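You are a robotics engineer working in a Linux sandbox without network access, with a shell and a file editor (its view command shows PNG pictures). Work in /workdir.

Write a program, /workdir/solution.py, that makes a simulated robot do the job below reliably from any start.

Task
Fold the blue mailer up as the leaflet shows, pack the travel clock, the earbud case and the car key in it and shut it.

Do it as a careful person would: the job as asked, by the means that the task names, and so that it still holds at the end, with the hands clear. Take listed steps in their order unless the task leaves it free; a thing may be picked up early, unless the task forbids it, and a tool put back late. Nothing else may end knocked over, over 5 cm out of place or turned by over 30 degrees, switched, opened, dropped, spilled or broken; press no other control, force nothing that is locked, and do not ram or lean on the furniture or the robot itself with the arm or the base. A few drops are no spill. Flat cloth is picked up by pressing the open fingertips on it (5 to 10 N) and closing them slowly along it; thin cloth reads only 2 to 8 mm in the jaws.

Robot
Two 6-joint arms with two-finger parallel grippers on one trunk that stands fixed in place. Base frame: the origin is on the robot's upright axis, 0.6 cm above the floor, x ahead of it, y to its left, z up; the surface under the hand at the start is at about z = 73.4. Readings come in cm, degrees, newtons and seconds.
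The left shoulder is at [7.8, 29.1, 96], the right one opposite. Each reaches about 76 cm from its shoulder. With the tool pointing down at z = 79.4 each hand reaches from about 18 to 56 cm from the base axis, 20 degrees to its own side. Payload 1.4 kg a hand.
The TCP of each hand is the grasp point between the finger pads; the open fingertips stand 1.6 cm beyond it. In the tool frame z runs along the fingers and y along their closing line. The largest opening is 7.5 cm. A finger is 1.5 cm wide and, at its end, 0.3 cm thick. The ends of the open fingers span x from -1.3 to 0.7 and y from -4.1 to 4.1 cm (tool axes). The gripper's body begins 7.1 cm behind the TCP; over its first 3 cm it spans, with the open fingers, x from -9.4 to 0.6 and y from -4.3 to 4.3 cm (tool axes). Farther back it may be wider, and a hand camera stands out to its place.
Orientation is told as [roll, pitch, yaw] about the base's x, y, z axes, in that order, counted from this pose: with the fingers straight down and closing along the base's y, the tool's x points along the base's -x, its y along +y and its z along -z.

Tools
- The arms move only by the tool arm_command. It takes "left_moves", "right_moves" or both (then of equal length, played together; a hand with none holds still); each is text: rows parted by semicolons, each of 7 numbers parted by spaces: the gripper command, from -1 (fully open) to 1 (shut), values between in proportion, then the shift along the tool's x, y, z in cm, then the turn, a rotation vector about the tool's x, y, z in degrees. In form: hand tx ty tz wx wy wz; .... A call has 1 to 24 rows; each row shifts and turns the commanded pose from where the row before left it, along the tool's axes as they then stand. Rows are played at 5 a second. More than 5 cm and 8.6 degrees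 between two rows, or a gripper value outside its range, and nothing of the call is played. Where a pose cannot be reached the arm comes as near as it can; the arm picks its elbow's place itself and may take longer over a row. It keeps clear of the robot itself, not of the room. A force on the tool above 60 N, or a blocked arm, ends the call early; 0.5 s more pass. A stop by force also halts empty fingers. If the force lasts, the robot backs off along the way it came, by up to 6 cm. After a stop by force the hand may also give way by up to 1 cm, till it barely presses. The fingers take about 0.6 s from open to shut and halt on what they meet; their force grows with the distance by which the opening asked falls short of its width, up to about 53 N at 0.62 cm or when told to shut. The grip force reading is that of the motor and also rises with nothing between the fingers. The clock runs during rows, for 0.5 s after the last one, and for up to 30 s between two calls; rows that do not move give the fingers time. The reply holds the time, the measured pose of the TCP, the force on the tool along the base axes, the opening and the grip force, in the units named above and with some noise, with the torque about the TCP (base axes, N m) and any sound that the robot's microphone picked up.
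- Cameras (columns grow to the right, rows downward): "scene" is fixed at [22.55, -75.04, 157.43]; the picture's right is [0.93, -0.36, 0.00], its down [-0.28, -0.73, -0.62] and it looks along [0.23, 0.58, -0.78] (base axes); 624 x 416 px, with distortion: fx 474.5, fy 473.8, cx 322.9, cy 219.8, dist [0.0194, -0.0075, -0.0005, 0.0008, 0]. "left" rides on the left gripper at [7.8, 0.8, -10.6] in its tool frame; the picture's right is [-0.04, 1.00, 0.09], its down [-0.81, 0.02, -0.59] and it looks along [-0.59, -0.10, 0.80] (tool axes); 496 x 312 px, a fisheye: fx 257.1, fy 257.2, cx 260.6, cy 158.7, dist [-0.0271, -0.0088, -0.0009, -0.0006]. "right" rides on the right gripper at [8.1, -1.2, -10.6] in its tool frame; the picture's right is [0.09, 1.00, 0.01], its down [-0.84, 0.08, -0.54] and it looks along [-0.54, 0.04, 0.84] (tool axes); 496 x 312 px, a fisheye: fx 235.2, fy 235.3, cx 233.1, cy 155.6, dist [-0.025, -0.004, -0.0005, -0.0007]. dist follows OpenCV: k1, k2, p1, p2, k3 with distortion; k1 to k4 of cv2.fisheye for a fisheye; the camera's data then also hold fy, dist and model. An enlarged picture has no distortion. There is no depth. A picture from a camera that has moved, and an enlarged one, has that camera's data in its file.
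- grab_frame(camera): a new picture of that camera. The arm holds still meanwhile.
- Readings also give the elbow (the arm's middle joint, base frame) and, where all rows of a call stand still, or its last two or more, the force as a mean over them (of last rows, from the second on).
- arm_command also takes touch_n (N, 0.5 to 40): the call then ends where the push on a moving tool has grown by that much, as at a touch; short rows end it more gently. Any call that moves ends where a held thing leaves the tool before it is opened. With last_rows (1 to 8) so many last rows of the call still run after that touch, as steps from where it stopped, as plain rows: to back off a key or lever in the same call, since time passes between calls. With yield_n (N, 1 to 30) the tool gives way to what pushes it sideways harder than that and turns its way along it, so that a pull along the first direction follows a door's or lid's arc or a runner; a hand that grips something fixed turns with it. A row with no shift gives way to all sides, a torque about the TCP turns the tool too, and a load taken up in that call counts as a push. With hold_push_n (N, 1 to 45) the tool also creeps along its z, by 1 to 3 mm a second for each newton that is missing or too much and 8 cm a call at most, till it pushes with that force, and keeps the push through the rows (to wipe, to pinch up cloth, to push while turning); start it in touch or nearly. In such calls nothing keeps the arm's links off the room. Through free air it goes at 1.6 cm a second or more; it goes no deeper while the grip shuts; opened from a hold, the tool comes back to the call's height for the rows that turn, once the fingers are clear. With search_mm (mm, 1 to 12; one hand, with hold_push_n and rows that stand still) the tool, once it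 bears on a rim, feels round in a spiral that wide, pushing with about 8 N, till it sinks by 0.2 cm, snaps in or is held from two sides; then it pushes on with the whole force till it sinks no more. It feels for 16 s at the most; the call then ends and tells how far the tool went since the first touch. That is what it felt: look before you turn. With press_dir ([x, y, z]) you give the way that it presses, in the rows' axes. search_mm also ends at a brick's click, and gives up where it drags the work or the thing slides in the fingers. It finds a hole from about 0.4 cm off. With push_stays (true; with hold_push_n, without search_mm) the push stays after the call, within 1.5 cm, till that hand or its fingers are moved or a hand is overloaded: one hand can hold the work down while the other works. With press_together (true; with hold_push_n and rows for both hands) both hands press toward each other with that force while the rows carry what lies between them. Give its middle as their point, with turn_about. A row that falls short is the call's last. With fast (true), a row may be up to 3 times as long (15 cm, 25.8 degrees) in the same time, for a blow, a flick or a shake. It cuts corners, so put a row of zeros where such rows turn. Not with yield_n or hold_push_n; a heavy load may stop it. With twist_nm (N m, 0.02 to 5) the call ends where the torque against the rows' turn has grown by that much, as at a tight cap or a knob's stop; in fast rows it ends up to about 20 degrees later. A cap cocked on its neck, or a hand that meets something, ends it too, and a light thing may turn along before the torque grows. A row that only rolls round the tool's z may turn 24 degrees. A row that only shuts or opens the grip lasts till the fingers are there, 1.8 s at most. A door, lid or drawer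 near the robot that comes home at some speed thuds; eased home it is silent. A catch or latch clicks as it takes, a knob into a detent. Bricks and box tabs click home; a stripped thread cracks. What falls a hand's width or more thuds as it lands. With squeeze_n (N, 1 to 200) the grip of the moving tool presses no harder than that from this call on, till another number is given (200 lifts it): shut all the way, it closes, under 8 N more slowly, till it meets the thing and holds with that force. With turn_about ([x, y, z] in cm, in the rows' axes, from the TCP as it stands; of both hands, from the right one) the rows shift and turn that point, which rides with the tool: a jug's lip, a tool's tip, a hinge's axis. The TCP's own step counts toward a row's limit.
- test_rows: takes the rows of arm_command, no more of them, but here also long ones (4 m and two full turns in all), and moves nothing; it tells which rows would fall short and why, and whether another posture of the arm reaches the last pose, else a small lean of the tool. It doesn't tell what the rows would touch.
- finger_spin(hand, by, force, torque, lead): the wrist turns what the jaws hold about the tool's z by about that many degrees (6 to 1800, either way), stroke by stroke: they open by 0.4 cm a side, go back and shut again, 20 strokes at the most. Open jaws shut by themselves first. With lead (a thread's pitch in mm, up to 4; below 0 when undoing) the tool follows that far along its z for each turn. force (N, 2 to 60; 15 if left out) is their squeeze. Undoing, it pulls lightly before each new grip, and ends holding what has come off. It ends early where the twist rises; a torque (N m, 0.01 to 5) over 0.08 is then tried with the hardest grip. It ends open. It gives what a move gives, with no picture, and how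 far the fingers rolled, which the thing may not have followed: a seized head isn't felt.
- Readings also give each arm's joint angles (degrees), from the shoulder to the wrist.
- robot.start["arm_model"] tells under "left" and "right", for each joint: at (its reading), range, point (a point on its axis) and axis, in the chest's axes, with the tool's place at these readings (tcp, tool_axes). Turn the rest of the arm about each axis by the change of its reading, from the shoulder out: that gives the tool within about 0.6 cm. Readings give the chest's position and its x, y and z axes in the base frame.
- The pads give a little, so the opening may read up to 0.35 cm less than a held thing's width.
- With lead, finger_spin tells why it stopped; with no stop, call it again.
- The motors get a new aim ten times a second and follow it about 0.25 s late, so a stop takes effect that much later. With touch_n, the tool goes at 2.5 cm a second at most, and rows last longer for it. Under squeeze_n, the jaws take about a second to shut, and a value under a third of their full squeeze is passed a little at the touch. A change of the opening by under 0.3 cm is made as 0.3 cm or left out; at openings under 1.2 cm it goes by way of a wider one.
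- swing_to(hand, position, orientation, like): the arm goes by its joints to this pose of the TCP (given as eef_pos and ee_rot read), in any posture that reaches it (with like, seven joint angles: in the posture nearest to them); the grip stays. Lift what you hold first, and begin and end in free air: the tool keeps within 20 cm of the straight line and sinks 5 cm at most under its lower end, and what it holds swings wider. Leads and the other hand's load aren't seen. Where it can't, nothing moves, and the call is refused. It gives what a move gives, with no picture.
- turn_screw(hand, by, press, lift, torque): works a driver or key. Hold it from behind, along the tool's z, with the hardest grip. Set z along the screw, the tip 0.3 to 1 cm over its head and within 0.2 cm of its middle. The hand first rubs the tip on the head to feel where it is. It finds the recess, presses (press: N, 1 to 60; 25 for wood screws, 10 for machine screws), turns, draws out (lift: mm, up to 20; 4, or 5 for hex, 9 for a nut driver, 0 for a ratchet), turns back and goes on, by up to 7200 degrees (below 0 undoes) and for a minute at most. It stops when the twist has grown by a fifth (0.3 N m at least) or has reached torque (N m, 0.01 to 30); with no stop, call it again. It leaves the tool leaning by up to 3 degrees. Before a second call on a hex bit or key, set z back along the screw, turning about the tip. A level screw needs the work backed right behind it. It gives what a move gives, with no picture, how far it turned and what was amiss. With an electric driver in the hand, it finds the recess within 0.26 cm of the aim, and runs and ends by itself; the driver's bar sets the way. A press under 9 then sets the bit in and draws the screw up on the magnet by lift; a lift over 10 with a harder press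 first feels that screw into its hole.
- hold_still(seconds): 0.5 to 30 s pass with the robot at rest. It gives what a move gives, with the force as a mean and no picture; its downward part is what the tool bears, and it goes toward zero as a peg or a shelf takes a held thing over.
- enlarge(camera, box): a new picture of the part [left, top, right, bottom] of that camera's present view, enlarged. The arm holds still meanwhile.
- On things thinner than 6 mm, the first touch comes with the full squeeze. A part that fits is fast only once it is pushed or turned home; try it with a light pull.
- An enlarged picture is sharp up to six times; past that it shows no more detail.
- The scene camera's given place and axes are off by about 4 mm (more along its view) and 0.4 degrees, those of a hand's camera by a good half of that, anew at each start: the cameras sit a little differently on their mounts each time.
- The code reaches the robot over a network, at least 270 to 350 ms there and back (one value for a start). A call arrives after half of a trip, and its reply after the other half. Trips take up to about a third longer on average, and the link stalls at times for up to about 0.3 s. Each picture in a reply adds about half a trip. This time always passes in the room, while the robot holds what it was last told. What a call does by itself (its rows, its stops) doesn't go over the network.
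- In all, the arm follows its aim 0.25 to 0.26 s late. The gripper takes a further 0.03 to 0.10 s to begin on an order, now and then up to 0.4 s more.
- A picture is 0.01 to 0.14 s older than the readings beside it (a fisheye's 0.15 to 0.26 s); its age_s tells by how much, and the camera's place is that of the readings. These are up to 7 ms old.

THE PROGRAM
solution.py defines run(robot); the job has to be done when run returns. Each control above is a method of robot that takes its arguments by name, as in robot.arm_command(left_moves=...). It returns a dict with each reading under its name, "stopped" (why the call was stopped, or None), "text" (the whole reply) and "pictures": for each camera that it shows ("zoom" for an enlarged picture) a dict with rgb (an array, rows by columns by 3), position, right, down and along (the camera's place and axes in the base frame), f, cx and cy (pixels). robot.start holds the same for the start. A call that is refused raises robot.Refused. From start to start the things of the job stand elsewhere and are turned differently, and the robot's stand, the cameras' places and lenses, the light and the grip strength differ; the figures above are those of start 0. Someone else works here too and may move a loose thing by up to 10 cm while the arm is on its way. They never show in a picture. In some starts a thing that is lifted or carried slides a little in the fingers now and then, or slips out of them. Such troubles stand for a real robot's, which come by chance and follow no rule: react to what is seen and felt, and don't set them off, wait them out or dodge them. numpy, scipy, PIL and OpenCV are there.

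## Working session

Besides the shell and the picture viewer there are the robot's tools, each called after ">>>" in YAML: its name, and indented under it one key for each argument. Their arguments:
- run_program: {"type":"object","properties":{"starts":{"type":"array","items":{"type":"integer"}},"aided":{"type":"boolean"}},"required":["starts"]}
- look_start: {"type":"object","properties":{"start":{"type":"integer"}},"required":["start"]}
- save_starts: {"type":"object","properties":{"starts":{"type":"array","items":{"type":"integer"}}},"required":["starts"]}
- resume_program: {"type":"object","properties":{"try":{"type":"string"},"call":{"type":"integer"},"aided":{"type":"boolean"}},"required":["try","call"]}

Start 0 reads:
clock: 0.0
left_eef_pos: [30.05, 14.83, 99.96]
left_ee_rot: [0.2, -0.3, -0.3]
left_ft_force: [-0.2, -1.0, 0.2]
left_torque: [0.0, -0.03, 0.02]
left_finger_gap: 7.5
left_grip_force: 0.1
left_joint angles: [28.3, 11.1, 0.0, 87.9, 80.9, 90.3, 28.0]
left_elbow: [12.21, 26.6, 121.88]
right_eef_pos: [36.6, -14.78, 94.72]
right_ee_rot: [0.4, -0.1, 0.3]
right_ft_force: [-0.1, 0.2, 0.1]
right_torque: [-0.03, 0.02, -0.04]
right_finger_gap: 7.5
right_grip_force: 0.0
right_joint angles: [23.4, 24.4, 0.0, 82.3, 73.1, 89.7, 23.1]
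right_elbow: [17.79, -24.9, 120.01]
chest position: [0.0, -0.01, 95.99]
chest axes: [[1.0, -0.0002, 0.0], [0.0002, 1.0, 0.0], [0.0, 0.0, 1.0]]
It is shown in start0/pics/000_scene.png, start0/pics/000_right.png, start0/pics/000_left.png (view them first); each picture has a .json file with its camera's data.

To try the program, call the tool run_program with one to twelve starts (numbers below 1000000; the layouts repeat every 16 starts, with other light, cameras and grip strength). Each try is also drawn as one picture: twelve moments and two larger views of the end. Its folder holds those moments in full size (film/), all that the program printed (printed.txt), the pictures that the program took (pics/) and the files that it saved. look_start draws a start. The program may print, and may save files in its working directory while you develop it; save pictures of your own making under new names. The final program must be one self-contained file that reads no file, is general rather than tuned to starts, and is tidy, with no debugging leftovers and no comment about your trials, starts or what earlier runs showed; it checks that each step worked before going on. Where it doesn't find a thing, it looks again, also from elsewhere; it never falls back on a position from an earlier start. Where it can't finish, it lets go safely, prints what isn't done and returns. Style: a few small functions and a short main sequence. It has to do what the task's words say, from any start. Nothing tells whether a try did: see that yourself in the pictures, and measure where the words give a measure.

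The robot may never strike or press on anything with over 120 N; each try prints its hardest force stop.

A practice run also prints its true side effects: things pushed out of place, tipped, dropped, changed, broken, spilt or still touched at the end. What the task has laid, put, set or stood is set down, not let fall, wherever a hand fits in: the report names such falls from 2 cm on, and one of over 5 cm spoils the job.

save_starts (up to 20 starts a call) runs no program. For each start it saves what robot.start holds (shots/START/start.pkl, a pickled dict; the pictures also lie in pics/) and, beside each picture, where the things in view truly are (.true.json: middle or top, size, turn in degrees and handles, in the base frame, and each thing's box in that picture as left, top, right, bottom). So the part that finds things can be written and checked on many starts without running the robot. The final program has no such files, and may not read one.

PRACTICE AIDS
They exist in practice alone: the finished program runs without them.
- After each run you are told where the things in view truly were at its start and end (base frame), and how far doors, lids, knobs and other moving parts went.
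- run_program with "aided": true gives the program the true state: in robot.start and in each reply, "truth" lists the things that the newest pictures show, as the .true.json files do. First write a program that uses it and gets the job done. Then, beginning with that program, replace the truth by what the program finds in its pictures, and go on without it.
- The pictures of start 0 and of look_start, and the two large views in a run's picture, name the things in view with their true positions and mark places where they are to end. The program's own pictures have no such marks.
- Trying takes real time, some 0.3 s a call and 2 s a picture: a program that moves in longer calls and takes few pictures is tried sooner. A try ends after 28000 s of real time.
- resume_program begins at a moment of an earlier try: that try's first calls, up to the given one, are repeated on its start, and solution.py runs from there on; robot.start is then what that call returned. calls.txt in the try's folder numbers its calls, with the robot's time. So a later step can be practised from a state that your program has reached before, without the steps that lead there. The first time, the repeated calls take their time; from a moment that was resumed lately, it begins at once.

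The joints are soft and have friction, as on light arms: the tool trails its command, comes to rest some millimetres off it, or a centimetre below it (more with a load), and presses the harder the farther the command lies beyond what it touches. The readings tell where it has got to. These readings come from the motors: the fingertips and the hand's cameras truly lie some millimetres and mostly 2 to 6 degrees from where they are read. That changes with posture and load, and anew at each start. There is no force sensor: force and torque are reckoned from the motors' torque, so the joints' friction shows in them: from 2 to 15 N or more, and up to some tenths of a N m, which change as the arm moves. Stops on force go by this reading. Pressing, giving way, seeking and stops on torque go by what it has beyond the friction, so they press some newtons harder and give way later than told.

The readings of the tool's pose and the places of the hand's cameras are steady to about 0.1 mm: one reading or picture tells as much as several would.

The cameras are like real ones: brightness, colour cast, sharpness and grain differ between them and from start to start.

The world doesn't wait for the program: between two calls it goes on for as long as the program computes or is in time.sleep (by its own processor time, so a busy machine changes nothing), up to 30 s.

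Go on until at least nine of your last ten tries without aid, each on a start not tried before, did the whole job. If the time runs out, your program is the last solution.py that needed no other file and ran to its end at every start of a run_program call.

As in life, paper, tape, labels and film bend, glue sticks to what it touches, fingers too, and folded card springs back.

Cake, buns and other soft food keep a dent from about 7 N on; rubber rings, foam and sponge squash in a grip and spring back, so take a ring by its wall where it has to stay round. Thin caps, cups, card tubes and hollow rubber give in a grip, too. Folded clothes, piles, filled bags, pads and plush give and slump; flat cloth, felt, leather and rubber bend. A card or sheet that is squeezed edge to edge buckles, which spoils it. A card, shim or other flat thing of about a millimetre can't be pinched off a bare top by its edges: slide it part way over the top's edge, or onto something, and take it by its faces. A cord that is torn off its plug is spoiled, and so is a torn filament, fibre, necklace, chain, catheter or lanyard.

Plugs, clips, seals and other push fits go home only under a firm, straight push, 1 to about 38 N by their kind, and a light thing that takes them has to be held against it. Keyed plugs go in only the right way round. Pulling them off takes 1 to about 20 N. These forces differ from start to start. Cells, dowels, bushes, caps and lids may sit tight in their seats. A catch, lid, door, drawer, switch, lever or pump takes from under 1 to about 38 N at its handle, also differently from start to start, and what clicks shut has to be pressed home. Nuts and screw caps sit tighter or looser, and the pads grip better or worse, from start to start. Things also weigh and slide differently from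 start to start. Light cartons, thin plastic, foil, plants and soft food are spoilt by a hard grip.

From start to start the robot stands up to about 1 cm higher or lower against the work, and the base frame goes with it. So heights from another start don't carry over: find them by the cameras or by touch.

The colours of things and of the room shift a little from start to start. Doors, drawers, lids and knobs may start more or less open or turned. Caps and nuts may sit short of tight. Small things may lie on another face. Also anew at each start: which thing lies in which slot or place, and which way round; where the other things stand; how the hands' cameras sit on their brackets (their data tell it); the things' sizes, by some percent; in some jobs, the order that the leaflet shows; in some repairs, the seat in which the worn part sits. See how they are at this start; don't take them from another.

```bash
cd /workdir && ls -laR . | head -50 && cat start0/pics/*.json; nproc; free -g
```

```text
.:
total 16
drwxr-xr-x  4 agent agent 4096 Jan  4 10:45 .
drwxr-xr-x 22 root  root  4096 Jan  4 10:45 ..
drwxr-xr-x  2 agent agent 4096 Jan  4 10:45 pics
drwxr-xr-x  3 agent agent 4096 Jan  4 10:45 start0

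./pics:
total 8
drwxr-xr-x 2 agent agent 4096 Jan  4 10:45 .
drwxr-xr-x 4 agent agent 4096 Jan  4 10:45 ..

./start0:
total 12
drwxr-xr-x 3 agent agent 4096 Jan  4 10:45 .
drwxr-xr-x 4 agent agent 4096 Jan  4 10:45 ..
drwxr-xr-x 2 agent agent 4096 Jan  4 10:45 pics

./start0/pics:
total 792
drwxr-xr-x 2 agent agent   4096 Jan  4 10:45 .
drwxr-xr-x 3 agent agent   4096 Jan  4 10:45 ..
-rw-r--r-- 1 agent agent    275 Jan  1  1970 000_left.json
-rw-r--r-- 1 agent agent 232824 Jan  1  1970 000_left.png
-rw-r--r-- 1 agent agent    272 Jan  1  1970 000_right.json
-rw-r--r-- 1 agent agent 215365 Jan  1  1970 000_right.png
-rw-r--r-- 1 agent agent    275 Jan  1  1970 000_scene.json
-rw-r--r-- 1 agent agent 336096 Jan  1  1970 000_scene.png
{"position": [22.43, 15.67, 110.39], "right": [0.0496, 0.995, -0.0868], "down": [0.8069, 0.0113, 0.5906], "along": [0.5886, -0.0993, -0.8022], "f": 257.1, "cx": 260.6, "cy": 158.7, "fy": 257.2, "dist": [-0.0271, -0.0088, -0.0009, -0.0006], "model": "fisheye", "age_s": 0.214}{"position": [28.5, -16.1, 105.33], "right": [-0.0922, 0.9957, -0.0018], "down": [0.8342, 0.0782, 0.546], "along": [0.5438, 0.0488, -0.8379], "f": 235.2, "cx": 233.1, "cy": 155.6, "fy": 235.3, "dist": [-0.025, -0.004, -0.0005, -0.0007], "model": "fisheye", "age_s": 0.207}{"position": [22.55, -75.04, 157.43], "right": [0.9316, -0.3634, 0.0], "down": [-0.2842, -0.7286, -0.6232], "along": [0.2265, 0.5806, -0.782], "f": 474.5, "cx": 322.9, "cy": 219.8, "fy": 473.8, "dist": [0.0194, -0.0075, -0.0005, 0.0008, 0], "model": "radial", "age_s": 0.086}2
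               total        used        free      shared  buff/cache   available
Mem:               3           0           3           0           0           3
Swap:              0           0           0
```

View /workdir/start0/pics/000_scene.png

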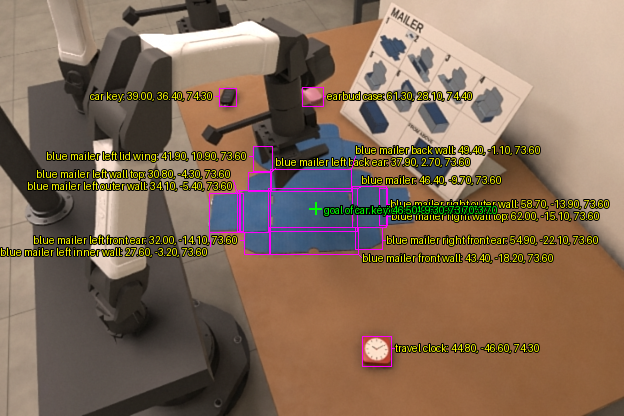

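View /workdir/start0/pics/000_right.png

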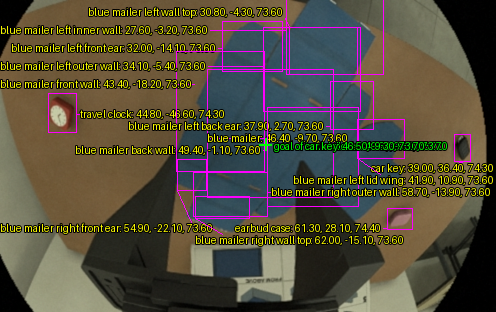

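View /workdir/start0/pics/000_left.png

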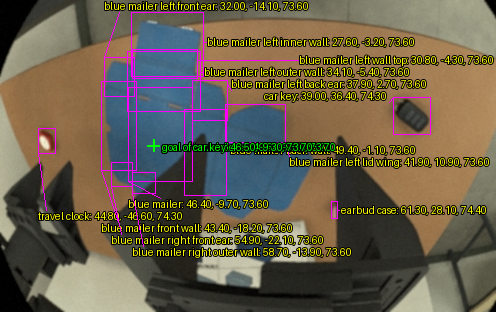

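>>> save_starts:
  starts: [0,1,2,3,4,5,6,7,8,9,10,11,12,13,14,15]

```text
shots/0: start.pkl, pics/000_scene.true.json, pics/000_right.true.json, pics/000_left.true.json
shots/1: start.pkl, pics/000_scene.true.json, pics/000_right.true.json, pics/000_left.true.json
shots/2: start.pkl, pics/000_scene.true.json, pics/000_right.true.json, pics/000_left.true.json
shots/3: start.pkl, pics/000_scene.true.json, pics/000_right.true.json, pics/000_left.true.json
shots/4: start.pkl, pics/000_scene.true.json, pics/000_right.true.json, pics/000_left.true.json
shots/5: start.pkl, pics/000_scene.true.json, pics/000_right.true.json, pics/000_left.true.json
shots/6: start.pkl, pics/000_scene.true.json, pics/000_right.true.json, pics/000_left.true.json
shots/7: start.pkl, pics/000_scene.true.json, pics/000_right.true.json, pics/000_left.true.json
shots/8: start.pkl, pics/000_scene.true.json, pics/000_right.true.json, pics/000_left.true.json
shots/9: start.pkl, pics/000_scene.true.json, pics/000_right.true.json, pics/000_left.true.json
shots/10: start.pkl, pics/000_scene.true.json, pics/000_right.true.json, pics/000_left.true.json
shots/11: start.pkl, pics/000_scene.true.json, pics/000_right.true.json, pics/000_left.true.json
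shots/12: start.pkl, pics/000_scene.true.json, pics/000_right.true.json, pics/000_left.true.json
shots/13: start.pkl, pics/000_scene.true.json, pics/000_right.true.json, pics/000_left.true.json
shots/14: start.pkl, pics/000_scene.true.json, pics/000_right.true.json, pics/000_left.true.json
shots/15: start.pkl, pics/000_scene.true.json, pics/000_right.true.json, pics/000_left.true.json
```

```bash
cd /workdir && ls -R shots/0; cat shots/0/pics/000_scene.true.json; echo; cat shots/0/pics/000_right.true.json; python3 -c "
import pickle
d=pickle.load(open('shots/0/start.pkl','rb'))
for k,v in d.items():
    if k!='pictures': print(k,':',v)
for k,v in d['pictures'].items(): print(k,{a:(b if a!='rgb' else b.shape) for a,b in v.items()})
"; python3 -V; pip list 2>/dev/null
```

```text
shots/0:
pics
start.pkl

shots/0/pics:
000_left.json
000_left.png
000_left.true.json
000_right.json
000_right.png
000_right.true.json
000_scene.json
000_scene.png
000_scene.true.json
{"time_s": 0.0, "things": [{"name": "blue mailer", "centre": [46.4, -9.7, 73.6], "size": [19.6, 11.8, 0.3], "yaw": -19.0, "tilt": 0, "foot_top_z": [73.4, 73.7], "box": [268, 188, 357, 231]}, {"name": "travel clock", "centre": [44.8, -46.6, 74.3], "size": [5.1, 5.1, 1.8], "yaw": -26.0, "tilt": 0, "foot_top_z": [73.4, 75.2], "box": [362, 336, 391, 366]}, {"name": "blue mailer inside", "top": [46.5, -9.3, 73.7], "size": [15.2, 9.1], "yaw": -19.0}, {"name": "earbud case", "centre": [61.3, 28.1, 74.4], "size": [4.4, 6.1, 1.9], "yaw": 6.0, "tilt": 0, "foot_top_z": [73.4, 75.4], "box": [302, 87, 323, 106]}, {"name": "car key", "centre": [39.0, 36.4, 74.3], "size": [3.6, 7.5, 1.7], "yaw": -29.0, "tilt": 0, "foot_top_z": [73.4, 75.1], "box": [219, 88, 236, 106]}, {"name": "blue mailer left front ear", "centre": [32.0, -14.1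, 73.6], "handles": [[30.2, -13.1, 73.6]], "moves": "turns", "axis": [0.33, 0.95, 0.0], "pivot": [34.4, -15.2, 73.6], "now": -0.0, "shut_open": [90.0, 0.0], "box": [244, 232, 270, 254]}, {"name": "blue mailer front wall", "centre": [43.4, -18.2, 73.6], "moves": "turns", "axis": [-0.95, 0.33, 0.0], "pivot": [44.5, -15.3, 73.6], "now": 0.0, "shut_open": [90.0, 0.0], "box": [269, 227, 358, 254]}, {"name": "blue mailer left outer wall", "centre": [34.1, -5.4, 73.6], "moves": "turns", "axis": [0.33, 0.95, 0.0], "pivot": [37.1, -6.5, 73.6], "now": -0.0, "shut_open": [90.0, 0.0], "box": [239, 190, 270, 232]}, {"name": "blue mailer left wall top", "centre": [30.8, -4.3, 73.6], "moves": "turns", "axis": [0.33, 0.95, 0.0], "pivot": [31.2, -4.4, 73.6], "now": -0.0, "shut_open": [90.0, 0.0], "box": [237, 193, 243, 231]}, {"name": "blue mailer left inner wall", "centre": [27.6, -3.2, 73.6], "handles": [[25.4, -2.4, 73.6]], "moves": "turns", "axis": [0.33, 0.95, 0.0], "pivot": [30.5, -4.2, 73.6], "now": 0.0, "shut_open": [90.0, 0.0], "box": [209, 193, 240, 232]}, {"name": "blue mailer left back ear", "centre": [37.9, 2.7, 73.6], "handles": [[35.8, 3.0, 73.6]], "moves": "turns", "axis": [0.33, 0.95, 0.0], "pivot": [40.4, 2.0, 73.6], "now": 0.0, "shut_open": [90.0, 0.0], "box": [248, 172, 271, 191]}, {"name": "blue mailer back wall", "centre": [49.4, -1.1, 73.6], "moves": "turns", "axis": [0.95, -0.33, 0.0], "pivot": [48.3, -4.1, 73.6], "now": -0.0, "shut_open": [90.0, 0.0], "box": [270, 169, 351, 191]}, {"name": "blue mailer right front ear", "centre": [54.9, -22.1, 73.6], "handles": [[57.0, -22.4, 73.6]], "moves": "turns", "axis": [-0.33, -0.95, 0.0], "pivot": [52.4, -21.4, 73.6], "now": -0.0, "shut_open": [90.0, 0.0], "box": [355, 227, 382, 249]}, {"name": "blue mailer left lid wing",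 "centre": [41.9, 10.9, 73.6], "handles": [[40.1, 12.8, 73.6]], "moves": "turns", "axis": [0.33, 0.95, 0.0], "pivot": [44.0, 10.0, 73.6], "now": 0.0, "shut_open": [90.0, 0.0], "box": [253, 146, 272, 171]}, {"name": "blue mailer right outer wall", "centre": [58.7, -13.9, 73.6], "moves": "turns", "axis": [-0.33, -0.95, 0.0], "pivot": [55.7, -12.9, 73.6], "now": -0.0, "shut_open": [90.0, 0.0], "box": [352, 186, 386, 227]}, {"name": "blue mailer right wall top", "centre": [62.0, -15.1, 73.6], "moves": "turns", "axis": [-0.33, -0.95, 0.0], "pivot": [61.6, -15.0, 73.6], "now": 0.0, "shut_open": [90.0, 0.0], "box": [379, 188, 387, 225]}]}
{"time_s": 0.0, "things": [{"name": "blue mailer", "centre": [46.4, -9.7, 73.6], "size": [19.6, 11.8, 0.3], "yaw": -19.0, "tilt": 0, "foot_top_z": [73.4, 73.7], "box": [207, 69, 333, 197]}, {"name": "travel clock", "centre": [44.8, -46.6, 74.3], "size": [5.1, 5.1, 1.8], "yaw": -26.0, "tilt": 0, "foot_top_z": [73.4, 75.2], "box": [48, 93, 76, 132]}, {"name": "blue mailer inside", "top": [46.5, -9.3, 73.7], "size": [15.2, 9.1], "yaw": -19.0}, {"name": "earbud case", "centre": [61.3, 28.1, 74.4], "size": [4.4, 6.1, 1.9], "yaw": 6.0, "tilt": 0, "foot_top_z": [73.4, 75.4], "box": [387, 208, 412, 229]}, {"name": "car key", "centre": [39.0, 36.4, 74.3], "size": [3.6, 7.5, 1.7], "yaw": -29.0, "tilt": 0, "foot_top_z": [73.4, 75.1], "box": [454, 134, 470, 161]}, {"name": "blue mailer left front ear", "centre": [32.0, -14.1, 73.6], "handles": [[30.2, -13.1, 73.6]], "moves": "turns", "axis": [0.33, 0.95, 0.0], "pivot": [34.4, -15.2, 73.6], "now": -0.0, "shut_open": [90.0, 0.0], "box": [222, 21, 282, 71]}, {"name": "blue mailer front wall", "centre": [43.4, -18.2, 73.6], "moves": "turns", "axis": [-0.95, 0.33, 0.0], "pivot": [44.5, -15.3, 73.6], "now": 0.0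, "shut_open": [90.0, 0.0], "box": [176, 51, 264, 171]}, {"name": "blue mailer left outer wall", "centre": [34.1, -5.4, 73.6], "moves": "turns", "axis": [0.33, 0.95, 0.0], "pivot": [37.1, -6.5, 73.6], "now": -0.0, "shut_open": [90.0, 0.0], "box": [263, 27, 360, 111]}, {"name": "blue mailer left wall top", "centre": [30.8, -4.3, 73.6], "moves": "turns", "axis": [0.33, 0.95, 0.0], "pivot": [31.2, -4.4, 73.6], "now": -0.0, "shut_open": [90.0, 0.0], "box": [289, 27, 357, 74]}, {"name": "blue mailer left inner wall", "centre": [27.6, -3.2, 73.6], "handles": [[25.4, -2.4, 73.6]], "moves": "turns", "axis": [0.33, 0.95, 0.0], "pivot": [30.5, -4.2, 73.6], "now": 0.0, "shut_open": [90.0, 0.0], "box": [286, -13, 383, 74]}, {"name": "blue mailer left back ear", "centre": [37.9, 2.7, 73.6], "handles": [[35.8, 3.0, 73.6]], "moves": "turns", "axis": [0.33, 0.95, 0.0], "pivot": [40.4, 2.0, 73.6], "now": 0.0, "shut_open": [90.0, 0.0], "box": [330, 81, 373, 129]}, {"name": "blue mailer back wall", "centre": [49.4, -1.1, 73.6], "moves": "turns", "axis": [0.95, -0.33, 0.0], "pivot": [48.3, -4.1, 73.6], "now": -0.0, "shut_open": [90.0, 0.0], "box": [267, 107, 358, 206]}, {"name": "blue mailer right front ear", "centre": [54.9, -22.1, 73.6], "handles": [[57.0, -22.4, 73.6]], "moves": "turns", "axis": [-0.33, -0.95, 0.0], "pivot": [52.4, -21.4, 73.6], "now": -0.0, "shut_open": [90.0, 0.0], "box": [177, 159, 206, 190]}, {"name": "blue mailer left lid wing", "centre": [41.9, 10.9, 73.6], "handles": [[40.1, 12.8, 73.6]], "moves": "turns", "axis": [0.33, 0.95, 0.0], "pivot": [44.0, 10.0, 73.6], "now": 0.0, "shut_open": [90.0, 0.0], "box": [357, 119, 404, 158]}, {"name": "blue mailer right outer wall", "centre": [58.7, -13.9, 73.6], "moves": "turns", "axis": [-0.33, -0.95, 0.0], "pivot": [55.7, -12.9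, 73.6], "now": -0.0, "shut_open": [90.0, 0.0], "box": [193, 172, 267, 216]}, {"name": "blue mailer right wall top", "centre": [62.0, -15.1, 73.6], "moves": "turns", "axis": [-0.33, -0.95, 0.0], "pivot": [61.6, -15.0, 73.6], "now": 0.0, "shut_open": [90.0, 0.0], "box": [195, 196, 249, 218]}]}stopped : None
text : clock: 0.0
left_eef_pos: [30.05, 14.83, 99.96]
left_ee_rot: [0.2, -0.3, -0.3]
left_ft_force: [-0.2, -1.0, 0.2]
left_torque: [0.0, -0.03, 0.02]
left_finger_gap: 7.5
left_grip_force: 0.1
left_joint angles: [28.3, 11.1, 0.0, 87.9, 80.9, 90.3, 28.0]
left_elbow: [12.21, 26.6, 121.88]
right_eef_pos: [36.6, -14.78, 94.72]
right_ee_rot: [0.4, -0.1, 0.3]
right_ft_force: [-0.1, 0.2, 0.1]
right_torque: [-0.03, 0.02, -0.04]
right_finger_gap: 7.5
right_grip_force: 0.0
right_joint angles: [23.4, 24.4, 0.0, 82.3, 73.1, 89.7, 23.1]
right_elbow: [17.79, -24.9, 120.01]
chest position: [0.0, -0.01, 95.99]
chest axes: [[1.0, -0.0002, 0.0], [0.0002, 1.0, 0.0], [0.0, 0.0, 1.0]]
clock : 0.0
left_eef_pos : [30.05, 14.83, 99.96]
left_ee_rot : [0.2, -0.3, -0.3]
left_ft_force : [-0.2, -1.0, 0.2]
left_torque : [0.0, -0.03, 0.02]
left_finger_gap : 7.5
left_grip_force : 0.1
left_joint angles : [28.3, 11.1, 0.0, 87.9, 80.9, 90.3, 28.0]
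left_elbow : [12.21, 26.6, 121.88]
right_eef_pos : [36.6, -14.78, 94.72]
right_ee_rot : [0.4, -0.1, 0.3]
right_ft_force : [-0.1, 0.2, 0.1]
right_torque : [-0.03, 0.02, -0.04]
right_finger_gap : 7.5
right_grip_force : 0.0
right_joint angles : [23.4, 24.4, 0.0, 82.3, 73.1, 89.7, 23.1]
right_elbow : [17.79, -24.9, 120.01]
chest position : [0.0, -0.01, 95.99]
chest axes : [[1.0, -0.0002, 0.0], [0.0002, 1.0, 0.0], [0.0, 0.0, 1.0]]
arm_model : {'left': {'at': [28.27, 11.09, 0.0, 87.88, 80.9, 90.28, 27.97], 'range': [[-148.0, 173.0], [-88.0, 118.0], [0.0, 0.0], [2.0, 175.0], [-88.0, 88.0], [2.0, 178.0], [-118.0, 118.0]], 'point': [[6.0, 30.0, -4.09], [7.76, 29.05, 0.0], [7.76, 29.05, 0.0], [12.23, 26.65, 25.91], [34.37, 14.74, 28.01], [37.87, 12.86, 20.62], [34.4, 14.75, 17.08]], 'axis': [[0.0, 0.0, -1.0], [0.4736, 0.8807, 0.0], [0.0, 0.0, 0.0], [0.4736, 0.8807, 0.0], [0.4736, 0.8807, 0.0], [0.8807, -0.4736, 0.0023], [-0.0044, -0.0033, 1.0]], 'slides': [False, False, False, False, False, False, False], 'tcp': [30.06, 14.81, 3.96], 'tool_axes': [[-1.0, 0.0052, -0.0044], [0.0052, 1.0, 0.0033], [0.0044, 0.0033, -1.0]]}, 'right': {'at': [23.4, 24.37, 0.0, 82.28, 73.12, 89.67, 23.12], 'range': [[-148.0, 173.0], [-88.0, 118.0], [0.0, 0.0], [2.0, 175.0], [-88.0, 88.0], [2.0, 178.0], [-118.0, 118.0]], 'point': [[6.0, -30.0, -4.09], [7.83, -29.2, 0.0], [7.83, -29.2, 0.0], [17.83, -24.88, 24.05], [40.95, -14.87, 22.77], [44.6, -13.29, 15.39], [40.98, -14.84, 11.85]], 'axis': [[0.0, 0.0, 1.0], [-0.3972, 0.9178, 0.0], [0.0, 0.0, 0.0], [-0.3972, 0.9178, 0.0], [-0.3972, 0.9178, 0.0], [-0.9177, -0.3972, -0.0039], [0.0013, 0.0068, -1.0]], 'slides': [False, False, False, False, False, False, False], 'tcp': [36.6, -14.77, -1.26], 'tool_axes': [[-1.0, -0.0049, -0.0013], [-0.005, 1.0, 0.0068], [0.0013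, 0.0068, -1.0]]}}
scene {'position': array([ 22.55, -75.04, 157.43]), 'right': array([ 0.9316, -0.3634,  0.    ]), 'down': array([-0.2842, -0.7286, -0.6232]), 'along': array([ 0.2265,  0.5806, -0.782 ]), 'f': 474.5, 'cx': 322.9, 'cy': 219.8, 'fy': 473.8, 'dist': array([ 0.0194, -0.0075, -0.0005,  0.0008,  0.    ]), 'model': 'radial', 'age_s': 0.086, 'rgb': (416, 624, 3)}
right {'position': array([ 28.5 , -16.1 , 105.33]), 'right': array([-0.0922,  0.9957, -0.0018]), 'down': array([0.8342, 0.0782, 0.546 ]), 'along': array([ 0.5438,  0.0488, -0.8379]), 'f': 235.2, 'cx': 233.1, 'cy': 155.6, 'fy': 235.3, 'dist': array([-0.025 , -0.004 , -0.0005, -0.0007]), 'model': 'fisheye', 'age_s': 0.207, 'rgb': (312, 496, 3)}
left {'position': array([ 22.43,  15.67, 110.39]), 'right': array([ 0.0496,  0.995 , -0.0868]), 'down': array([0.8069, 0.0113, 0.5906]), 'along': array([ 0.5886, -0.0993, -0.8022]), 'f': 257.1, 'cx': 260.6, 'cy': 158.7, 'fy': 257.2, 'dist': array([-0.0271, -0.0088, -0.0009, -0.0006]), 'model': 'fisheye', 'age_s': 0.214, 'rgb': (312, 496, 3)}
Python 3.13.15
```

```bash
cd /workdir && python3 -c "
import pickle,numpy as np
from PIL import Image
for g in range(2):
    ims=[pickle.load(open(f'shots/{i}/start.pkl','rb'))['pictures']['scene']['rgb'] for i in range(g*8,g*8+8)]
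    ims.append(ims[0]*0)
    Image.fromarray(np.vstack([np.hstack(ims[r*3:r*3+3]) for r in range(3)])).save(f'pics/all{g}.png')
"
```

```text
(no output)
```

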